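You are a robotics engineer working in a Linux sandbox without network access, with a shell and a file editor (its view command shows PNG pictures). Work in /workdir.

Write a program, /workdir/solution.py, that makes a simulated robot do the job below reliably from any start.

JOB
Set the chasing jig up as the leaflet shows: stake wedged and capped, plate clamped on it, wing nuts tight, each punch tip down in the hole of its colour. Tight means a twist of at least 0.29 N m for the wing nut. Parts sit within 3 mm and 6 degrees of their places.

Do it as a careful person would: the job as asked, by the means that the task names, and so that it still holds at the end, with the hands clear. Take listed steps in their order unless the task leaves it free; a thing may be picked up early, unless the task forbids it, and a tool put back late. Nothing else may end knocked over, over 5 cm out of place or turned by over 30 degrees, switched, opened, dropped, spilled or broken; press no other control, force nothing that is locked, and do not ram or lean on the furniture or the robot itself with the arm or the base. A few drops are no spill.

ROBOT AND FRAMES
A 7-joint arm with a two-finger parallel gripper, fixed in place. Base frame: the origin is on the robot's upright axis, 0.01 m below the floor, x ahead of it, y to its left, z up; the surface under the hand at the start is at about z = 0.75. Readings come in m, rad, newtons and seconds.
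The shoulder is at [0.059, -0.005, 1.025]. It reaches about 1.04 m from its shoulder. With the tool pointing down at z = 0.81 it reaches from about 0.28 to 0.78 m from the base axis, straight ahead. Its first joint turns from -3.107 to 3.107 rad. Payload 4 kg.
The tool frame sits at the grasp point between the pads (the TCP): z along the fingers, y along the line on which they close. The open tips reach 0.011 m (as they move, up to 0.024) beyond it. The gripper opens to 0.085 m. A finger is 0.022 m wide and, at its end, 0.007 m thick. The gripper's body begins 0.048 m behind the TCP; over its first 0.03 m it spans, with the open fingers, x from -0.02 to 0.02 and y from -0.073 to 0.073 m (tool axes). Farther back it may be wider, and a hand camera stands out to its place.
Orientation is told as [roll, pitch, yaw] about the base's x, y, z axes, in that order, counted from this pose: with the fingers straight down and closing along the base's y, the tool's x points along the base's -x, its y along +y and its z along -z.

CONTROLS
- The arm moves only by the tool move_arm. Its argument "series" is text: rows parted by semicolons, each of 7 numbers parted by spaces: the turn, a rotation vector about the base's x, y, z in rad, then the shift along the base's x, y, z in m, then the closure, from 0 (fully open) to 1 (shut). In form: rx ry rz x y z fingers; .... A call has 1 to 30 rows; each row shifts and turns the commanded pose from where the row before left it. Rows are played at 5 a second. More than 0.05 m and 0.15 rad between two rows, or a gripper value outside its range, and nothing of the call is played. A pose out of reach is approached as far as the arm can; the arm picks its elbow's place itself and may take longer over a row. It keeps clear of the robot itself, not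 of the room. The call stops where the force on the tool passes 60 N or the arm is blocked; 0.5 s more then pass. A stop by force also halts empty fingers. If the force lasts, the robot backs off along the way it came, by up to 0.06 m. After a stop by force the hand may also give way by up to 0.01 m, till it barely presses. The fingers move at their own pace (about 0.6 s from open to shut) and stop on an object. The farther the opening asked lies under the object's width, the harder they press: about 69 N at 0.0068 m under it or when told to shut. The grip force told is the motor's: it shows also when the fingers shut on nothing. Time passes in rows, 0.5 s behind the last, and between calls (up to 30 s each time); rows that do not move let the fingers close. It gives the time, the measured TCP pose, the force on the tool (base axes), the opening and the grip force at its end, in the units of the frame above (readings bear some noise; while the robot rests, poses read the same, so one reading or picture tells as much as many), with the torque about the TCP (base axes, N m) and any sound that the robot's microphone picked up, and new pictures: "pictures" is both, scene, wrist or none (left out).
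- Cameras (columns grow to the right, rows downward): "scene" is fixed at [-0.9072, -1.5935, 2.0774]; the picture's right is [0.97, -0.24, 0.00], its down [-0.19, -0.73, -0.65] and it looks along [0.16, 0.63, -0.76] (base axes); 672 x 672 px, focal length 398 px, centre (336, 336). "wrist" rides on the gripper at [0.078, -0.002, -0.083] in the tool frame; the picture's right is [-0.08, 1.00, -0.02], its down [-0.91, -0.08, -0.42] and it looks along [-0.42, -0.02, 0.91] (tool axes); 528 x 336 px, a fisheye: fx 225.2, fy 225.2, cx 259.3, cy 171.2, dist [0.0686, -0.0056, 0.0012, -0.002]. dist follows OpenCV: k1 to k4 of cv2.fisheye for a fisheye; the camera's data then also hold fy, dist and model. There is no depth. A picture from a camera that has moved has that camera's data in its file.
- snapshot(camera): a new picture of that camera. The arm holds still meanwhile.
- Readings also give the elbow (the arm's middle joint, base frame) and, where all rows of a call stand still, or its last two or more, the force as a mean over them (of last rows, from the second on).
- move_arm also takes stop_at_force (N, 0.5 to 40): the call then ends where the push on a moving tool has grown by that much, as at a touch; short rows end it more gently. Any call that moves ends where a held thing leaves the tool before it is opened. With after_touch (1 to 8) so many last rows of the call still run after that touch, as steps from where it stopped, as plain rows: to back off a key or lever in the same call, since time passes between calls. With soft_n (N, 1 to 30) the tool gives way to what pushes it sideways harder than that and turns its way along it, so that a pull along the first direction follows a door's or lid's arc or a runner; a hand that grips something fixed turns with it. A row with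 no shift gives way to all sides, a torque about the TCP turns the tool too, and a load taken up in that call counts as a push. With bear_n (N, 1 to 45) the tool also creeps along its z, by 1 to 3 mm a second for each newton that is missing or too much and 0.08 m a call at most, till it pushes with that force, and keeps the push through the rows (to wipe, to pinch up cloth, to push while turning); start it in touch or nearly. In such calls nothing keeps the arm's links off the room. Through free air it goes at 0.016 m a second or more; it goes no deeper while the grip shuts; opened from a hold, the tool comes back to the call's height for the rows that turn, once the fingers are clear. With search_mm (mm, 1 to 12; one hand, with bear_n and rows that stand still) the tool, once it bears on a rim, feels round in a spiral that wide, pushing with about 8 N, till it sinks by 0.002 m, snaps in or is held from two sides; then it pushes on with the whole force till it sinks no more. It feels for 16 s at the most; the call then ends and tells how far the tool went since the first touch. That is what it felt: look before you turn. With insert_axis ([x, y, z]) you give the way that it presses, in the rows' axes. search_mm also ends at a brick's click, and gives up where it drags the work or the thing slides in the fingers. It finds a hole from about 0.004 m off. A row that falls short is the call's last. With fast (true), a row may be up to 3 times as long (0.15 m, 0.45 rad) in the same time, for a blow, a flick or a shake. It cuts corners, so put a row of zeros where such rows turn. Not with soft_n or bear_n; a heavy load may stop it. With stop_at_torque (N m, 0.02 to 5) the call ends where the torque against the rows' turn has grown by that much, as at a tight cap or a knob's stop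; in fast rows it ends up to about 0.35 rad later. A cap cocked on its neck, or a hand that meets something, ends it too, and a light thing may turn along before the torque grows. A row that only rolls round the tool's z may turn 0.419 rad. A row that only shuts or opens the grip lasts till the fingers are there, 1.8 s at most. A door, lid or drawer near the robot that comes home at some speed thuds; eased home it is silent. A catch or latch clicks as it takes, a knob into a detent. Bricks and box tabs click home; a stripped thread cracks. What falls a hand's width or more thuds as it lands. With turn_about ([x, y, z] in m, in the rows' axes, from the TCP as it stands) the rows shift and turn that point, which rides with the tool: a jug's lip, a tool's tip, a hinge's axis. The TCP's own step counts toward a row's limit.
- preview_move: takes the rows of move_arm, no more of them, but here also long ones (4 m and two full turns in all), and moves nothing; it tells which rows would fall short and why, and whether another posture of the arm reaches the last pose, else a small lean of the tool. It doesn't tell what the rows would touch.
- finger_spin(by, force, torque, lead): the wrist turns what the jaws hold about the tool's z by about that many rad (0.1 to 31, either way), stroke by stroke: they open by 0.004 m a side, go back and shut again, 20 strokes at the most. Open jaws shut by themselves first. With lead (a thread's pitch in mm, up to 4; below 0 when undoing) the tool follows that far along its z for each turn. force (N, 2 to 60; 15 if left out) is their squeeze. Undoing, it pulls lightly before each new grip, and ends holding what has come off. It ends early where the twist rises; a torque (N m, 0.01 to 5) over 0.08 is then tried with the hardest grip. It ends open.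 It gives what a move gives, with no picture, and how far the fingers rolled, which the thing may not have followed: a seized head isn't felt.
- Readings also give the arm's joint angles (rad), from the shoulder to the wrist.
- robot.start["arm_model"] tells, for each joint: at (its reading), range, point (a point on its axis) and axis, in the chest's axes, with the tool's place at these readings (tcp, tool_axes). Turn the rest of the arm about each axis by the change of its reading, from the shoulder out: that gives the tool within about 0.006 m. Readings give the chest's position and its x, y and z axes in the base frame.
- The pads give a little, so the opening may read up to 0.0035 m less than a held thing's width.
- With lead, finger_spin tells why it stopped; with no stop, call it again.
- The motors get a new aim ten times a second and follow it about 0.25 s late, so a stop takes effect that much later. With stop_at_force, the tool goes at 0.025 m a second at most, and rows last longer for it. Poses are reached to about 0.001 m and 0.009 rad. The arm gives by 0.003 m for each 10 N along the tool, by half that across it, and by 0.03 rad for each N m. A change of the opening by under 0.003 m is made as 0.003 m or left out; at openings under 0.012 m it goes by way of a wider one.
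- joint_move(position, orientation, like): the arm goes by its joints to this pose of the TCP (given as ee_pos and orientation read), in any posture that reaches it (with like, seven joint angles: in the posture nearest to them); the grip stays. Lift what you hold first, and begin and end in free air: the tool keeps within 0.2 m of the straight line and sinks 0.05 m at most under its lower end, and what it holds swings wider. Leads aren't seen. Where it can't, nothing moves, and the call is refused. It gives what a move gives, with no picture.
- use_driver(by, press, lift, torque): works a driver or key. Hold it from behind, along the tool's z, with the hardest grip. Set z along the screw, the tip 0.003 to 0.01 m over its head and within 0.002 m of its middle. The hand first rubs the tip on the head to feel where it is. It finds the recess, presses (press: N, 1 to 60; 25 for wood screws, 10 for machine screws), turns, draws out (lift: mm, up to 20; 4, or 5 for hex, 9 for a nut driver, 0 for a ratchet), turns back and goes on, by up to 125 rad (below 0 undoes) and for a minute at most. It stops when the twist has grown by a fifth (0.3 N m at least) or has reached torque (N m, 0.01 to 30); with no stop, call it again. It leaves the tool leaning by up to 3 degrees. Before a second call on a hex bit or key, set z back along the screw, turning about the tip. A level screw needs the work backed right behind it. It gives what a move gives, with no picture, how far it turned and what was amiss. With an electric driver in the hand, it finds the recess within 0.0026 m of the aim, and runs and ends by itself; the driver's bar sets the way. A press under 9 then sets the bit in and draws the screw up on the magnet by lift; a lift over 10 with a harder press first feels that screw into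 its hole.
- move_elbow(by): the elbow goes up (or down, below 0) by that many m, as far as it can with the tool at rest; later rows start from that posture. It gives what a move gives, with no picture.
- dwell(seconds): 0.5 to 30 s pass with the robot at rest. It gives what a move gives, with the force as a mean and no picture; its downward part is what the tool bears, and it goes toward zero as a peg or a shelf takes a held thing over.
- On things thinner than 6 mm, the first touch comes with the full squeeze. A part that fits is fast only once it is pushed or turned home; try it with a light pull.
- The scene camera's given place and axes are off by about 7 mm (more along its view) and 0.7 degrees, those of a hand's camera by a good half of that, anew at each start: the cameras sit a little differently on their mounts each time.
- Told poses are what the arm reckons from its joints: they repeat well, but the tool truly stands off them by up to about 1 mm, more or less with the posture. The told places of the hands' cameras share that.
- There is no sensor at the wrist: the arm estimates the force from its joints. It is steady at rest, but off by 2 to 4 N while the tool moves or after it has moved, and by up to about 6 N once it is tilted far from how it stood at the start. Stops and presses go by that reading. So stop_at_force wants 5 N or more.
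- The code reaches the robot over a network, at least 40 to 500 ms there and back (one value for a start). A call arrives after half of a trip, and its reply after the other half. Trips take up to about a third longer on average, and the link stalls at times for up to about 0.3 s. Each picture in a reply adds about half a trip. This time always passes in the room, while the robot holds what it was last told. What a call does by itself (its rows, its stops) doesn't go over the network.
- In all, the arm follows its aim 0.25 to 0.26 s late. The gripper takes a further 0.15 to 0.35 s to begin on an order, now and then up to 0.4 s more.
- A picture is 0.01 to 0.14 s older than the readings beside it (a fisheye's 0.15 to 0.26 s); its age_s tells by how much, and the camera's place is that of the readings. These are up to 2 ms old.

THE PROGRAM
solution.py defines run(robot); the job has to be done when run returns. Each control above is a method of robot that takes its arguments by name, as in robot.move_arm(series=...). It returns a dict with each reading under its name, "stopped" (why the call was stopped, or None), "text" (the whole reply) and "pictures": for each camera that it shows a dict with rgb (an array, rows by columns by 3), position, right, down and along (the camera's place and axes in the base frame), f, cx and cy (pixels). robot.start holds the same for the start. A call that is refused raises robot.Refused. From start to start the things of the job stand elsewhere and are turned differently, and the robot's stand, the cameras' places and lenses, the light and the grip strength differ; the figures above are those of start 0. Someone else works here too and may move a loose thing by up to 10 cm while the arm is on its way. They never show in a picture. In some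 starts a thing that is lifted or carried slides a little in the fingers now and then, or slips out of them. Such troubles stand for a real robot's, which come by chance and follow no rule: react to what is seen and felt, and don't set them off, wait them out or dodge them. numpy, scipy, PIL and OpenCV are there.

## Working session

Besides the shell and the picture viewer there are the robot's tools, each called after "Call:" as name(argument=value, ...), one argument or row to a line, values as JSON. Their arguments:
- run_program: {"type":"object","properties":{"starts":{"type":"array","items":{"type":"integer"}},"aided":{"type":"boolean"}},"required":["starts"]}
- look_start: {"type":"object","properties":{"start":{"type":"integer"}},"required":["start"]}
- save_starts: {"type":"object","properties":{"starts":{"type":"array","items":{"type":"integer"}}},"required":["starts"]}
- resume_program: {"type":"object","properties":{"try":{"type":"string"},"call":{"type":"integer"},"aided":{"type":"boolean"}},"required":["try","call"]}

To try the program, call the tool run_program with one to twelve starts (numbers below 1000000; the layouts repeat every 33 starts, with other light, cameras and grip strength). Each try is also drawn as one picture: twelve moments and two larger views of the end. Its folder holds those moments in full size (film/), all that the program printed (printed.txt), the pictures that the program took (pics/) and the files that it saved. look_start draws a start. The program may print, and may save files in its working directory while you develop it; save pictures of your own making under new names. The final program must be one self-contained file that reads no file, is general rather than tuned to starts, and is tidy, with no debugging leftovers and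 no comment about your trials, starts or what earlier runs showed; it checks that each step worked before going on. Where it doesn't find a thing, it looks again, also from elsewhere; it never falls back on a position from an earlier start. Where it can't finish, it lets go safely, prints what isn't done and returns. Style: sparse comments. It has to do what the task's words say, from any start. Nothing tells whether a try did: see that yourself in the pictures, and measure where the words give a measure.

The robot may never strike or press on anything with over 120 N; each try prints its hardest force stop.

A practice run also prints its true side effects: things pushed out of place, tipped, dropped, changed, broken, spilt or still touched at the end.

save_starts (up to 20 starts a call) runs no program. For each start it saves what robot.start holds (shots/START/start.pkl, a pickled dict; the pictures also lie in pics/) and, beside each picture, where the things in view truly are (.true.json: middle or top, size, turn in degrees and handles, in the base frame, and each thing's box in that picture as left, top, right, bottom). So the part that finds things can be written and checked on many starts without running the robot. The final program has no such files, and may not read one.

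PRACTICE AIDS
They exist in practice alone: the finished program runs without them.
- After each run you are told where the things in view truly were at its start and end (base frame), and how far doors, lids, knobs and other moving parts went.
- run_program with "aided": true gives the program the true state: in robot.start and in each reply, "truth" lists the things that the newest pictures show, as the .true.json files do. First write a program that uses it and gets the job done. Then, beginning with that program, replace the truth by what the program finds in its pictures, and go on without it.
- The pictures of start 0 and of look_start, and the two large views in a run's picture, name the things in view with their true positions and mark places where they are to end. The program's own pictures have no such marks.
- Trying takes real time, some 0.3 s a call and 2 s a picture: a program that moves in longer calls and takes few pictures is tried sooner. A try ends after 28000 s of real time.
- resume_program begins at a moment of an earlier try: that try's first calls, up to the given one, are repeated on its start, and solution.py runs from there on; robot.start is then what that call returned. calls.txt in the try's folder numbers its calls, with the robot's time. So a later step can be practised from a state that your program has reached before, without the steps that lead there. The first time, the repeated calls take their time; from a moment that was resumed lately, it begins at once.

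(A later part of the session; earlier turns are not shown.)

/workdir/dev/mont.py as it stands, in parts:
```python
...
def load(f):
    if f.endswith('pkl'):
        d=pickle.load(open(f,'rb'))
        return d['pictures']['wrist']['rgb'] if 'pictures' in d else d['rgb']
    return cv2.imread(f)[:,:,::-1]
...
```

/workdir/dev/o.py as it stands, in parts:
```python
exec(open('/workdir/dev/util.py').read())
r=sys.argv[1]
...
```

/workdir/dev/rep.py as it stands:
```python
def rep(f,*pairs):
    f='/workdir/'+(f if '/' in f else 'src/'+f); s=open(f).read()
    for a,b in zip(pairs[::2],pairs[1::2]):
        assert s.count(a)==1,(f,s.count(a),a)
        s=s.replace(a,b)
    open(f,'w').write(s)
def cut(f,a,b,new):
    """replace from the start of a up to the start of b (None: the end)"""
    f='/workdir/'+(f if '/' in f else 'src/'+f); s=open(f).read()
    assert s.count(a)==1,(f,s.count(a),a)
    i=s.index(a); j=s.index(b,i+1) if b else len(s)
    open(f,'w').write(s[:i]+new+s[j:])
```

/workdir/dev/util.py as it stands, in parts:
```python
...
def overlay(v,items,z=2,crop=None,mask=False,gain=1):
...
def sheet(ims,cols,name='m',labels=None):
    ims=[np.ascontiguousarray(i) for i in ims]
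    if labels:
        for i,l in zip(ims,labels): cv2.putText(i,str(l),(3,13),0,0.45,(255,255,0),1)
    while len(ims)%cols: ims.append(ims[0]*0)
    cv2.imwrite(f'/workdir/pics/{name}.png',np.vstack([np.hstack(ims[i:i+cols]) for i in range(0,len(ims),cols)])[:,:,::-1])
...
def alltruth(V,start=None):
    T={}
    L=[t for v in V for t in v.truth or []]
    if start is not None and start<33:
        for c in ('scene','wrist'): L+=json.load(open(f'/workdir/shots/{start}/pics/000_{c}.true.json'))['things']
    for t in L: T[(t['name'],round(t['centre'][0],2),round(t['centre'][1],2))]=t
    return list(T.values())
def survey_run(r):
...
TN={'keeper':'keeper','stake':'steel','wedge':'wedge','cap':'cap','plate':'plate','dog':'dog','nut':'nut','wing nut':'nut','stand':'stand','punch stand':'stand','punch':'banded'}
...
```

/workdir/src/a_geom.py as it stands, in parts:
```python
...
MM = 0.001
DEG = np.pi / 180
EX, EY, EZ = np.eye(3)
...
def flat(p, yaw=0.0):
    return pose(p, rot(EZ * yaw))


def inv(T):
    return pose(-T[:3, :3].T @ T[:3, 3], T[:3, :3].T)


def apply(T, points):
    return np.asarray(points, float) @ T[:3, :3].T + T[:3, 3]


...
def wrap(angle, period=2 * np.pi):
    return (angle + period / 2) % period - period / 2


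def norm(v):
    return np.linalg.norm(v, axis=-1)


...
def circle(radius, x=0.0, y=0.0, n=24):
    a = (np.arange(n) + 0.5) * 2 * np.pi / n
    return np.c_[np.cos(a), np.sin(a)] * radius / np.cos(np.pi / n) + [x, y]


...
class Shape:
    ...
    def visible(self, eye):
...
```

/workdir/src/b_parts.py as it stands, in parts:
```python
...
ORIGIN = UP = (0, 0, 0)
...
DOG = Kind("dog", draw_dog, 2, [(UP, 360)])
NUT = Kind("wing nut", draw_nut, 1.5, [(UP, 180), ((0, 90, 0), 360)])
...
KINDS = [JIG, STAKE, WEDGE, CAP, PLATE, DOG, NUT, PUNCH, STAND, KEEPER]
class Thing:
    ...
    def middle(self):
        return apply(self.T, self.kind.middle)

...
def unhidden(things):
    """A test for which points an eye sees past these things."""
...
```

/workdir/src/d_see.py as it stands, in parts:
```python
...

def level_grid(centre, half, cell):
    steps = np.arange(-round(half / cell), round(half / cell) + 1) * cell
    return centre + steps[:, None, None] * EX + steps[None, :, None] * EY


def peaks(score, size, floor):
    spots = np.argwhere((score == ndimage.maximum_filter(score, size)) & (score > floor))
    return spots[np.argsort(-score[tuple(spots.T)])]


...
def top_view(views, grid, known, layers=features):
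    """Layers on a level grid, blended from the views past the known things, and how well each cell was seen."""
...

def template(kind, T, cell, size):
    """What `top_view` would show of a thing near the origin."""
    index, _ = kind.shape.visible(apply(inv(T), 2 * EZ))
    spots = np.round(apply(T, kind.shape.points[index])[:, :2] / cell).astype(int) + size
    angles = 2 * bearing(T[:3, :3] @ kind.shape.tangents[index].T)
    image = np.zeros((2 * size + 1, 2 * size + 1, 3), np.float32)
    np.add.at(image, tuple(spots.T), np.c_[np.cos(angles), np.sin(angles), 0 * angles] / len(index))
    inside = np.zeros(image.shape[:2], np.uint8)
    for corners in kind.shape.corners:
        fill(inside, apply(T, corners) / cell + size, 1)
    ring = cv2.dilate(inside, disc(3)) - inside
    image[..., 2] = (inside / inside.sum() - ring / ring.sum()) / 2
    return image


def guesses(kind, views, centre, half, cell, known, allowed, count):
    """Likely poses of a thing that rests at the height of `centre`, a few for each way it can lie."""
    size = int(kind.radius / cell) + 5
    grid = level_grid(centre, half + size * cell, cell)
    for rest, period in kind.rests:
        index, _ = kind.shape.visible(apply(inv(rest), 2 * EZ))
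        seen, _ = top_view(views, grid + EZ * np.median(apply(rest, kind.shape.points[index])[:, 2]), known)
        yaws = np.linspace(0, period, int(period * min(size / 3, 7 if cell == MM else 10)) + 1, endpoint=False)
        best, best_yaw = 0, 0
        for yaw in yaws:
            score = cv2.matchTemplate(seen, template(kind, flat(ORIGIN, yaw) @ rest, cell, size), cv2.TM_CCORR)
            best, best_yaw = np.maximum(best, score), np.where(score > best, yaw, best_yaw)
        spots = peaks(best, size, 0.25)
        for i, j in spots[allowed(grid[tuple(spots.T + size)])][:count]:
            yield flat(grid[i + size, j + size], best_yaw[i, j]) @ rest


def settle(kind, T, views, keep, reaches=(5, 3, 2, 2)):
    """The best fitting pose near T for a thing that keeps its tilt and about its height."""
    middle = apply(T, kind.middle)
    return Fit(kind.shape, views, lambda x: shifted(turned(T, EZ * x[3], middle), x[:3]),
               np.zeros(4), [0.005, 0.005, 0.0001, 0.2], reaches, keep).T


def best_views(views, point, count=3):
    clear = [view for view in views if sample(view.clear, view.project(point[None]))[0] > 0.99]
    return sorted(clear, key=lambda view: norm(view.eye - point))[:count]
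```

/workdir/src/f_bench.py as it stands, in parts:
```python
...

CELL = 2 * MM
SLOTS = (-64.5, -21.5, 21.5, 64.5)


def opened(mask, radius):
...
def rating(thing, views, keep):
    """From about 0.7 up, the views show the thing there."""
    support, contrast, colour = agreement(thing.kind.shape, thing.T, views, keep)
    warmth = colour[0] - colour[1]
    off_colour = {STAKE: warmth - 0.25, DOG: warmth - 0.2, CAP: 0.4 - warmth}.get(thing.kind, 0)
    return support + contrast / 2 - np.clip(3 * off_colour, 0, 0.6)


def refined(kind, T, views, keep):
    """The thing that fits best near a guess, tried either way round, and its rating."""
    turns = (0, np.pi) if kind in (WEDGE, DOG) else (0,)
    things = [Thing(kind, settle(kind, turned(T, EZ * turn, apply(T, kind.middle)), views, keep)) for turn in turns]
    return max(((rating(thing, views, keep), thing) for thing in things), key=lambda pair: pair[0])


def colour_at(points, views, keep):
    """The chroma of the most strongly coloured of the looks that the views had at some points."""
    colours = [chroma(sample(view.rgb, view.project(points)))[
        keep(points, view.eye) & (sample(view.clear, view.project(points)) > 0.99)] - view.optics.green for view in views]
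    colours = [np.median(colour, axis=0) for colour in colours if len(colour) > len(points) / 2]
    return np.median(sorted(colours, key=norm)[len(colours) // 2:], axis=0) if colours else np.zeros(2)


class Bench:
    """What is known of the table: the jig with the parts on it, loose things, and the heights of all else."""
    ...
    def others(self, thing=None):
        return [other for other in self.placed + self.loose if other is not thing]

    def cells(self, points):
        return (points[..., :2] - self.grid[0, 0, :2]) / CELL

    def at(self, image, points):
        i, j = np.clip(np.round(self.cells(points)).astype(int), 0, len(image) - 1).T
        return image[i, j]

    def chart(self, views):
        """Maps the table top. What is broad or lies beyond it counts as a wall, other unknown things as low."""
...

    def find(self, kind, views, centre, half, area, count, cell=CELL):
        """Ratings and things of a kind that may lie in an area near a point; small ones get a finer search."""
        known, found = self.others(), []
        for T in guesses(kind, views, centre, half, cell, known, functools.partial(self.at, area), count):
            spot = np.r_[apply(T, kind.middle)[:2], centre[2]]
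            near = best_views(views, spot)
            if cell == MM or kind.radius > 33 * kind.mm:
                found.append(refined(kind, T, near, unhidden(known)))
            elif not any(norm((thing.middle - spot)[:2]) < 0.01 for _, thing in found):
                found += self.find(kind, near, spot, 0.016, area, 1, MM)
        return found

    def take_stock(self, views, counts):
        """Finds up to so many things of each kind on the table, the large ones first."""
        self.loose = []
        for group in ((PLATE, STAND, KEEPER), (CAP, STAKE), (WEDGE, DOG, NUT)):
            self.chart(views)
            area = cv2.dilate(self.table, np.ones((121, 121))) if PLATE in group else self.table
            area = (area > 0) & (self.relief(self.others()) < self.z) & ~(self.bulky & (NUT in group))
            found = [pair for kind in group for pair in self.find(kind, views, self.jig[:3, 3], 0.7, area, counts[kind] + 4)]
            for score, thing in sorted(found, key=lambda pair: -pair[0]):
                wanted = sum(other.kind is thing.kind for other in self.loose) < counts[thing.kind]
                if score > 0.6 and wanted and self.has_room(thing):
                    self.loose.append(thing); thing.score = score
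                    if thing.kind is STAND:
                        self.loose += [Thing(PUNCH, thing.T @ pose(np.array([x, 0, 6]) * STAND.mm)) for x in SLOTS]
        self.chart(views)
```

Call:
run_program(
  starts=[2],
  aided=true,
)

```text
start 2: the program ran to its end; ended at 176 s after 70 calls; force stops 0; side effects: none; picture: runs/017_start2/film.png
truly, at the start (base frame, m): round steel stake middle [0.74, 0.511, 0.771], turned -143.0 degrees; pale wedge middle [0.407, 0.618, 0.743], turned -53.0 degrees; leather cap middle [0.621, 0.495, 0.742], turned -31.0 degrees; fish scale plate middle [0.386, 0.42, 0.742], turned -163.0 degrees; clamp dog middle [0.328, 0.124, 0.738], turned -61.0 degrees; clamp dog middle [0.72, -0.015, 0.738], turned 45.0 degrees; clamp dog middle [0.412, -0.055, 0.738], turned -162.0 degrees; red banded punch middle [0.556, -0.128, 0.786], turned 15.0 degrees; yellow banded punch middle [0.602, -0.199, 0.786], turned -48.0 degrees; green banded punch middle [0.579, -0.163, 0.786], turned -105.0 degrees; blue banded punch middle [0.533, -0.092, 0.786], turned -106.0 degrees; wing nut middle [0.576, -0.303, 0.741], turned -147.0 degrees; wing nut middle [0.501, -0.223, 0.741], turned 107.0 degrees; wing nut middle [0.756, -0.129, 0.741], turned -105.0 degrees
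truly, at the end (base frame, m): round steel stake middle [0.74, 0.511, 0.771], turned -143.0 degrees; pale wedge middle [0.407, 0.618, 0.743], turned -53.0 degrees; leather cap middle [0.621, 0.495, 0.742], turned -31.0 degrees; fish scale plate middle [0.386, 0.42, 0.742], turned -163.0 degrees; clamp dog middle [0.328, 0.124, 0.738], turned -61.0 degrees; clamp dog middle [0.72, -0.015, 0.738], turned 45.0 degrees; clamp dog middle [0.412, -0.055, 0.738], turned -162.0 degrees; red banded punch middle [0.556, -0.128, 0.786], turned 15.0 degrees; yellow banded punch middle [0.602, -0.199, 0.786], turned -48.0 degrees; green banded punch middle [0.579, -0.163, 0.786], turned -105.0 degrees; blue banded punch middle [0.533, -0.092, 0.786], turned -106.0 degrees; wing nut middle [0.576, -0.303, 0.741], turned -147.0 degrees; wing nut middle [0.501, -0.223, 0.741], turned 107.0 degrees; wing nut middle [0.756, -0.129, 0.741], turned -105.0 degrees; punch stand middle [0.567, -0.146, 0.758], turned -57.0 degrees; chasing beater middle [0.82, -0.238, 0.752], turned -104.0 degrees
```

```bash
cd /workdir; cat runs/017_start2/log.txt; grep -E "REFUS|reach|stopped" runs/017_start*/trace.txt | cut -c1-250 | head -5
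```

```text
[16] [[ 0.9908 -0.1357  0.      0.4943]
 [ 0.1357  0.9908  0.      0.161 ]
 [ 0.      0.      1.      0.7342]
 [ 0.      0.      0.      1.    ]] 0.0009857651053689293
[38] 7 15
[41] plate d=[ 0.1 -0.7  1.3] yaw 162.2 tilt 0
[43] cap d=[-0.1 -1.8  0.2] yaw 32.0 tilt 0
[49] wedge d=[-0.5  0.3  0.8] yaw 90.2 tilt 0
[53] dog d=[ 0.7 -0.4  1. ] yaw 0.2 tilt 0
[55] wing nut d=[-0.4 -0.2  0.5] yaw -90.8 tilt 90
[59] wing nut d=[ 0.1 -0.5  0.5] yaw -90.5 tilt 90
[61] dog d=[-0.1  0.1  1. ] yaw -1.3 tilt 0
[65] dog d=[-0.3  0.1  1. ] yaw -0.3 tilt 0
[70] wing nut d=[ 0.  -0.   0.5] yaw -90.3 tilt 90
```

```bash
cd /workdir && cat > dev/o2.py <<'E'
exec(open('/workdir/dev/util.py').read())
ims=[];lab=[]
for r,st,sl in (('17_2',2,slice(8,15)),('14_26',26,slice(0,9)),('14_24',24,slice(0,9)),('13_13',13,slice(0,9))):
    V,J,s=survey_run(r); TT=alltruth(V,st); B=Bench(J); V=V[sl]
    B.take_stock(V,{k:3 if k in (DOG,NUT) else 1 for k in KINDS})
    for t in TT:
        k=[k for k in KINDS[1:] if TN[k.name] in t['name']]
        if k and min(norm(x.middle-t['centre']) for x in B.loose)>.004:
            k=k[0]; p=np.r_[t['centre'][:2],B.z]; bv=best_views(V,p); print(r,t['name'],t['centre'],B.at(B.table,p),B.at(B.bulky,p),len(bv))
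            B.loose=[x for x in B.loose if norm(x.middle-p)>.03]
            F=B.find(k,bv,p,.016,B.table>=0,1,MM); print([(round(a,2),b.middle.round(3)) for a,b in F])
            for v in bv: ims.append(overlay(v,[(k.shape,b.T,1) for a,b in F[-1:]],3,(p,40))); lab.append(r)
sheet(ims,6,labels=lab)
E
python3 dev/o2.py
```

```text
17_2 round steel stake [0.74, 0.511, 0.771] 1 False 2
[(np.float64(0.26), array([0.728, 0.506, 0.77 ]))]
14_26 wing nut [0.3, -0.371, 0.75] 1 False 3
[(np.float64(0.36), array([ 0.311, -0.373,  0.752])), (np.float64(0.47), array([ 0.305, -0.369,  0.75 ]))]
14_24 wing nut [0.565, -0.125, 0.74] 1 False 3
[(np.float64(0.13), array([ 0.566, -0.121,  0.742])), (np.float64(0.72), array([ 0.569, -0.122,  0.739]))]
13_13 wing nut [0.358, -0.18, 0.745] 1 False 3
[(np.float64(0.33), array([ 0.364, -0.178,  0.747])), (np.float64(0.77), array([ 0.359, -0.179,  0.744]))]
```

View /workdir/pics/m.png

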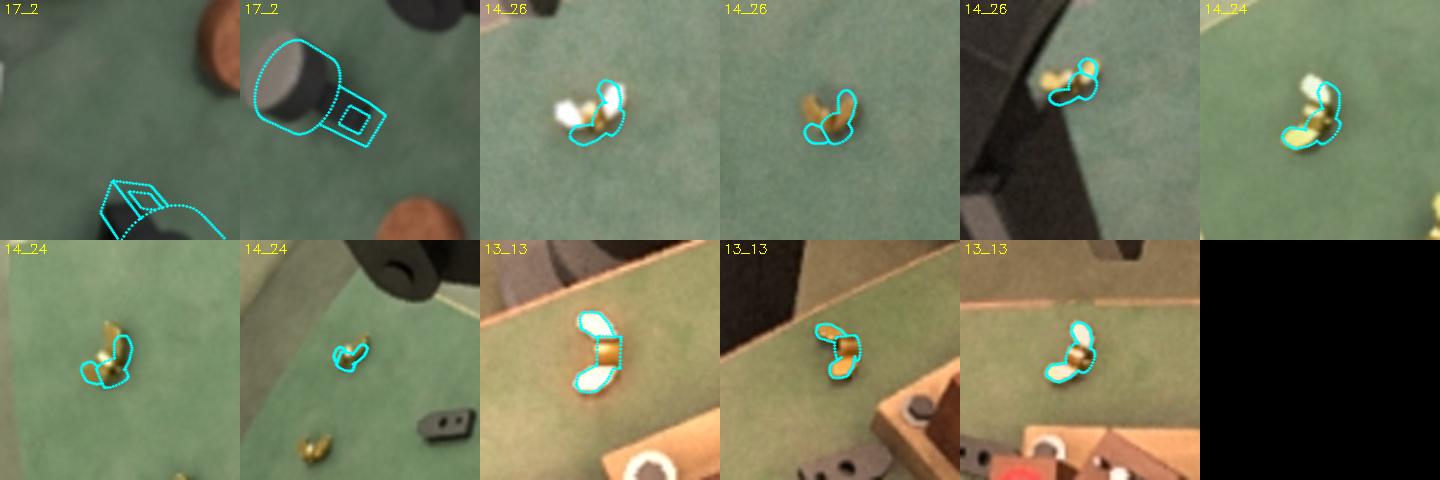

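```bash
cd /workdir && cat > /tmp/p.py <<'E'
exec(open('/workdir/dev/rep.py').read())
cut('d_see.py','def guesses(','def settle(','''def guesses(kind, views, centre, half, known, allowed, count):
    """Likely poses of a thing that rests at the height of `centre`: for each way it can lie, a few spots and turns."""
    size = int(kind.radius / CELL) + 5
    grid = level_grid(centre, half + size * CELL, CELL)
    for rest, period in kind.rests:
        index, _ = kind.shape.visible(apply(inv(rest), 2 * EZ))
        seen, _ = top_view(views, grid + EZ * np.median(apply(rest, kind.shape.points[index])[:, 2]), known)
        yaws = np.linspace(0, period, int(period * min(size / 3, 10)) + 1, endpoint=False)
        patterns = [template(kind, flat(ORIGIN, yaw) @ rest, size) for yaw in yaws]
        spots = peaks(functools.reduce(np.maximum, (cv2.matchTemplate(seen, p, cv2.TM_CCORR) for p in patterns)), size, 0.28)
        for i, j in np.maximum(spots[allowed(grid[tuple(spots.T + size)])][:count] - 5, 0):
            window = seen[i:i + 2 * size + 11, j:j + 2 * size + 11]
            scores = np.array([cv2.matchTemplate(window, p, cv2.TM_CCORR) for p in patterns])
            floor = 0.8 * scores.max()
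            while scores.max() > floor:
                k, di, dj = np.unravel_index(scores.argmax(), scores.shape)
                scores[abs(wrap(yaws - yaws[k], period or 1)) < 35 * DEG] = 0
                yield flat(grid[i + di + size, j + dj + size], yaws[k]) @ rest


''')
rep('d_see.py','def template(kind, T, cell, size):','def template(kind, T, size):','[:, :2] / cell)','[:, :2] / CELL)','corners) / cell + size','corners) / CELL + size',
'def level_grid(','CELL = 2 * MM\n\n\ndef level_grid(')
rep('f_bench.py','CELL = 2 * MM\n','')
cut('f_bench.py','    def find(self','    def take_stock','''    def find(self, kind, views, centre, half, area, count):
        """Ratings and things of a kind that may lie in an area near a point."""
        known = self.others()
        return [refined(kind, [T], best_views(views, apply(T, kind.middle)), unhidden(known))
                for T in guesses(kind, views, centre, half, known, functools.partial(self.at, area), count)]

''')
cut('f_bench.py','def refined(','def colour_at','''def refined(kind, poses, views, keep):
    """The rating of the thing that fits best near one of some guessed poses, and that thing."""
    things = [Thing(kind, settle(kind, T, views, keep)) for T in poses]
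    return max(((rating(thing, views, keep), thing) for thing in things), key=lambda pair: pair[0])


''')
E
python3 /tmp/p.py; export OMP_NUM_THREADS=1; (python3 dev/stock.py 0 > /tmp/s0.txt 2>&1 &  python3 dev/stock.py 1 > /tmp/s1.txt 2>&1; wait); cat /tmp/s0.txt /tmp/s1.txt
cat > dev/o2.py <<'E'
exec(open('/workdir/dev/util.py').read())
V,J,s=survey_run('17_2'); B=Bench(J); t=time.time(); B.chart(V[:8]); print(time.time()-t)
im=np.dstack([B.bulky*255,B.table*120,B.walls*255]).astype(np.uint8)
for v in V[8:15]: cv2.circle(im,tuple(B.cells(v.eye)[::-1].astype(int)),6,(255,255,255),-1); print(v.eye, v.tool[:3,2])
cv2.imwrite('pics/m.png',im[::-2,::-2,::-1])
E
python3 dev/o2.py
```

```text
13_0 16 16 []
14_2 16 16 []
14_7 15 16 []
14_11 15 16 []
14_18 14 16 [('keeper', array([0.759, 0.236, 0.764]), np.float64(1.27))]
14_21 14 16 []
14_26 15 16 []
13_13 15 16 []
14_6 16 16 []
14_8 16 16 []
14_16 15 16 []
14_19 14 16 []
14_24 15 16 []
14_27 16 16 []
0.3590102195739746
[0.3986 0.2939 1.0649] [-0.2966  0.1703 -0.9397]
[0.347  0.5501 1.1243] [ 0.4844 -0.1255 -0.8658]
[0.6693 0.2649 1.0649] [ 0.2431  0.2405 -0.9397]
[0.704  0.0171 1.0652] [ 0.2398  0.2385 -0.9411]
[ 0.7597 -0.1872  1.0648] [ 0.3313 -0.0848 -0.9397]
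[ 0.5276 -0.2587  1.0655] [ 0.3297 -0.0907 -0.9397]
[ 0.3985 -0.0485  1.0653] [ 0.2945 -0.17   -0.9404]
```

View /workdir/pics/m.png

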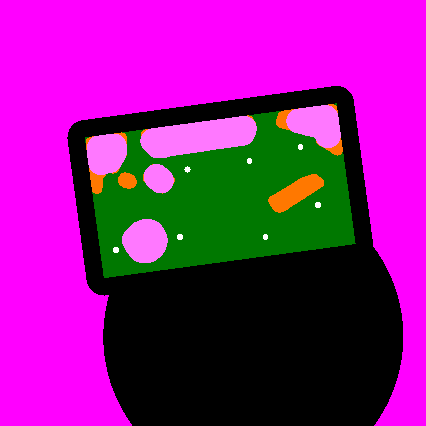

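```bash
cd /workdir && python3 - <<'E'
import json,glob,collections
C=collections.Counter()
for f in glob.glob('shots/*/pics/*.true.json'):
    d=json.load(open(f))
    for t in d['things']: C[(t['name'].split()[-1],t.get('tilt'))]+=1
print(sorted(C.items(),key=str)); print(d.keys(), d['things'][0])
E
sed -n 1,200p dev/e4.py
```

```text
[(('cap', 0), 64), (('dog', 0), 198), (('keeper', 0), 18), (('leaflet', 0), 4), (('nut', 90), 172), (('plate', 0), 66), (('punch', 0), 260), (('stake', 0), 66), (('stand', 0), 14), (('wedge', 0), 64)]
dict_keys(['time_s', 'things']) {'name': 'round steel stake', 'centre': [0.171, 0.666, 0.77], 'size': [0.048, 0.048, 0.073], 'yaw': 22.0, 'tilt': 0, 'foot_top_z': [0.734, 0.807], 'box': [532, 299, 542, 311]}
def run(robot):
    a=Arm(Spy(robot)); jy=yaw_of(JIG); a.closure=1.0
    PL=pose([0.388,0.345,0.767],rot(EZ*-120*DEG)@rot(-EX*18*DEG)); H=inv(a.tool)@PL
    P=flat(apply(JIG,[0,0,0.122]),-200*DEG)@inv(H); log(P,posture(P))
    go(a,shifted(P,EZ*0.05),1.0); a.look(); log(tr('plate'),a.gap)
    c=np.array(tr('plate')[0][0]); P=shifted(P,(JIG[:3,3]-c)*[1,1,0])
    a.line(shifted(P,EZ*0.02),0.005); a.line(shifted(P,-EZ*0.001),0.002,stop_at_force=6); a.look(); log('down',tr('plate'),a.tool[:3,3]-P[:3,3],a.force)
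    a.jaws(0.016); log(tr('plate')); a.line(shifted(a.aim,-P[:3,2]*0.03),0.003); log(tr('plate'))
    a.jaws(0.036); go(a,pose(apply(JIG,[-0.03,0,0.22]),hand(np.pi))); a.look(); log(tr('plate'))
    D=flat([0.444,-0.419,Z],107*DEG)@pose([0.0015,0,0])
    G=grasp(apply(D,[0,0,0.005]),hand(107*DEG),0.021,0.0035); H=inv(G)@D
    go(a,shifted(G,EZ*0.03)); a.line(G,0.01); a.jaws(0); log(a.gap)
    P=JIG@flat([0,0,0],-120*DEG)@pose([0.0953,0,0.131])@inv(H); st=P[:3,3]
    go(a,shifted(P,EZ*0.03)); a.look(); log(tr('dog',st))
    a.line(shifted(P,-EZ*0.003),0.002,stop_at_force=6); a.look(); log('down',tr('dog',st),a.tool[:3,3]-P[:3,3],a.force,tr('plate'))
    a.jaws(0.034); a.line(shifted(a.aim,EZ*0.04)); a.look(); log(tr('dog',st),tr('plate'))
    n=heading(92*DEG); c=np.array([0.579,-0.271,Z+0.0077])+n*0.006
    G=grasp(c+EZ*0.001,hand(-88*DEG,20*DEG),0.038,0.004)
    a.jaws(0.052); go(a,shifted(G,EZ*0.04)); a.line(G,0.01); a.jaws(0); log(a.gap)
    s=np.array([0.60,-0.40,Z+0.016])
    P=grasp(s,hand(-147*DEG,-50*DEG),0.038,0.004)
    go(a,shifted(P,EZ*0.01),0.88); a.look()
    a.line(shifted(P,EZ*0.003),0.002,stop_at_force=5); log('down',tr('nut',s),a.force); a.jaws(0.052); a.line(shifted(P,EZ*0.04),0.01); log('stood',tr('nut',s))
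    c,yaw,_,_=tr('nut',s)[0]; yaw=yaw*DEG+np.pi/2; yaw=-147*DEG+wrap(yaw+147*DEG,np.pi)
    G=grasp([c[0],c[1],Z+0.015],hand(yaw),0.038,0.008)
    go(a,shifted(G,EZ*0.03),0.85); a.line(G,0.01); a.jaws(0)
    st=apply(JIG,heading(-120*DEG)*0.0953+EZ*0.1545)
    P=grasp(st+EZ*0.015,hand(-80*DEG),0.038,0.008)
    go(a,shifted(P,EZ*0.005),1.0); a.look(); log('over',tr('nut',st))
    a.play([a.aim]*5,bear_n=6); log('bear',tr('nut',st),a.tool[:3,3]-P[:3,3],a.force)
    a.play(between(a.aim,turned(a.aim,-EZ*3.1,a.aim[:3,3])),bear_n=5); log('turn',tr('nut',st),a.tool[:3,3]-P[:3,3],a.force)
    for i in range(4):
        d=a.note(a.robot.finger_spin(by=20,force=20,torque=0.45,lead=1.2)); a.aim=a.tool; log(tr('nut',st),tr('dog',st),tr('plate'))
    a.closure=1-a.gap/OPEN; a.look()
```

Call:
save_starts(
  starts=[1002,20011,333340,777,4545],
)

```text
shots/1002: start.pkl, pics/000_scene.true.json, pics/000_wrist.true.json
shots/20011: start.pkl, pics/000_scene.true.json, pics/000_wrist.true.json
shots/333340: start.pkl, pics/000_scene.true.json, pics/000_wrist.true.json
shots/777: start.pkl, pics/000_scene.true.json, pics/000_wrist.true.json
shots/4545: start.pkl, pics/000_scene.true.json, pics/000_wrist.true.json
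```

```bash
cd /workdir && python3 - <<'E'
import json,glob,collections
for n in (1002,20011,333340,777,4545):
  for m in (n,n%33):
    d=json.load(open(f'shots/{m}/pics/000_scene.true.json'))
    print(m,' '.join(f"{t['name'].split()[-1][:3]}{t['centre'][0]:.2f},{t['centre'][1]:.2f},{t['tilt']}" for t in d['things'] if 'nut' in t['name'] or 'stake' in t['name'] or 'red' in t['name']),d['things'][0]['size'],set(t['tilt'] for t in d['things'] if 'nut' not in t['name']))
E
grep -E "finger_spin|bear_n" runs/012_start4/trace.txt | cut -c1-620 | tail -6
```

```text
1002 sta0.44,0.39,0 pun0.54,-0.05,0 nut0.31,0.03,90 nut0.27,0.09,90 nut0.34,-0.08,90 [0.048, 0.048, 0.074] {0}
12 sta0.44,0.39,0 pun0.54,-0.05,0 nut0.31,0.03,90 nut0.27,0.09,90 nut0.34,-0.08,90 [0.048, 0.048, 0.074] {0}
20011 sta0.69,0.02,0 pun0.64,-0.37,0 nut0.55,-0.53,90 nut0.69,-0.11,90 nut0.36,-0.18,90 kee0.58,0.20,0 [0.053, 0.053, 0.082] {0}
13 sta0.69,0.02,0 pun0.64,-0.37,0 nut0.55,-0.53,90 nut0.69,-0.11,90 nut0.36,-0.18,90 [0.053, 0.053, 0.082] {0}
333340 sta0.35,0.69,0 pun0.66,0.03,0 nut0.39,-0.00,90 nut0.34,0.09,90 nut0.68,-0.08,90 kee0.31,0.58,0 [0.052, 0.052, 0.081] {0}
7 sta0.35,0.69,0 pun0.66,0.03,0 nut0.39,-0.00,90 nut0.34,0.09,90 kee0.31,0.58,0 [0.052, 0.052, 0.081] {0}
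777 sta0.75,0.07,0 pun0.69,-0.31,0 nut0.38,-0.44,90 nut0.41,-0.04,90 nut0.51,-0.42,90 [0.054, 0.054, 0.083] {0}
18 sta0.75,0.07,0 pun0.69,-0.31,0 nut0.38,-0.44,90 nut0.41,-0.04,90 nut0.51,-0.42,90 [0.054, 0.054, 0.083] {0}
4545 sta0.17,0.78,0 pun0.65,0.29,0 nut0.32,0.20,90 nut0.62,-0.05,90 nut0.57,-0.12,90 kee0.35,0.59,0 [0.053, 0.053, 0.082] {0}
24 sta0.17,0.78,0 pun0.65,0.29,0 nut0.32,0.20,90 nut0.56,-0.12,90 [0.053, 0.053, 0.082] {0}
44 move_arm {'bear_n': 6, 'n': 5, 'd': [0.0, 0.0, 0.0], 'g': 0.0} -> ee_pos=[0.4172, 0.0374, 0.9243] orientation=[-0.005, 0.0, -1.396] ft_force=[1.5, 0.5, 0.9] mean force=[1.22, 0.58, 0.92] torque=[-0.12, 0.16, 0.11] finger_gap=0.0387 grip_force=36.2 joint angles=[0.049, 0.278, -0.066, 1.965, 0.024, 0.904, 1.618] joints allow=[6.109, -2.793]
45 move_arm {'bear_n': 5, 'n': 23, 'd': [0.0, 0.0, 0.0], 'g': 0.0} -> ee_pos=[0.4173, 0.0382, 0.9188] orientation=[-0.007, -0.002, 1.787] ft_force=[2.4, 2.1, 3.6] torque=[-0.05, 0.16, 0.19] finger_gap=0.0387 grip_force=36.1 joint angles=[0.525, 0.297, 0.536, 2.0, -0.197, 0.888, -1.239] joints allow=[2.967, -5.934]
46 finger_spin {'by': 20, 'force': 20, 'torque': 0.45, 'lead': 1.2} -> ee_pos=[0.418, 0.0374, 0.9161] orientation=[0.0, -0.002, -0.82] ft_force=[1.2, 0.2, 1.1] mean force=[1.17, 0.05, 1.1] torque=[0.01, 0.13, 0.07] finger_gap=0.0576 grip_force=0.0 joint angles=[1.072, 0.846, 1.67, 2.012, -0.869, 1.351, -3.061] fingers roll=15.184 strokes=6
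47 finger_spin {'by': 20, 'force': 20, 'torque': 0.45, 'lead': 1.2} -> ee_pos=[0.4181, 0.0376, 0.9141] orientation=[-0.004, 0.007, -0.819] ft_force=[1.1, 0.8, 0.8] mean force=[1.05, 0.73, 0.6] torque=[-0.06, 0.27, 0.11] finger_gap=0.0576 grip_force=0.0 joint angles=[1.059, 0.853, 1.662, 2.009, -0.873, 1.358, -3.056] fingers roll=12.566 strokes=5
48 finger_spin {'by': 20, 'force': 20, 'torque': 0.45, 'lead': 1.2} -> stopped=the grip shut on nothing ee_pos=[0.4178, 0.0376, 0.9092] orientation=[0.009, 0.001, 2.848] ft_force=[0.2, 0.4, 1.2] mean force=[0.18, 0.29, 1.32] torque=[-0.06, 0.16, 0.27] finger_gap=0.0147 grip_force=35.4 joint angles=[0.559, 0.326, 0.574, 2.007, -0.22, 0.871, -0.157] fingers roll=10.088 strokes=5
49 finger_spin {'by': 20, 'force': 20, 'torque': 0.45, 'lead': 1.2} -> stopped=the twist at the wrist rose to the torque asked for ee_pos=[0.4174, 0.0376, 0.9092] orientation=[0.007, 0.0, 2.843] ft_force=[0.9, 0.1, 1.4] mean force=[0.86, 0.09, 1.43] torque=[0.05, 0.18, 0.1] finger_gap=0.0227 grip_force=0.0 joint angles=[0.55, 0.325, 0.565, 2.009, -0.216, 0.871, -0.166] fingers roll=0.017 strokes=2
```

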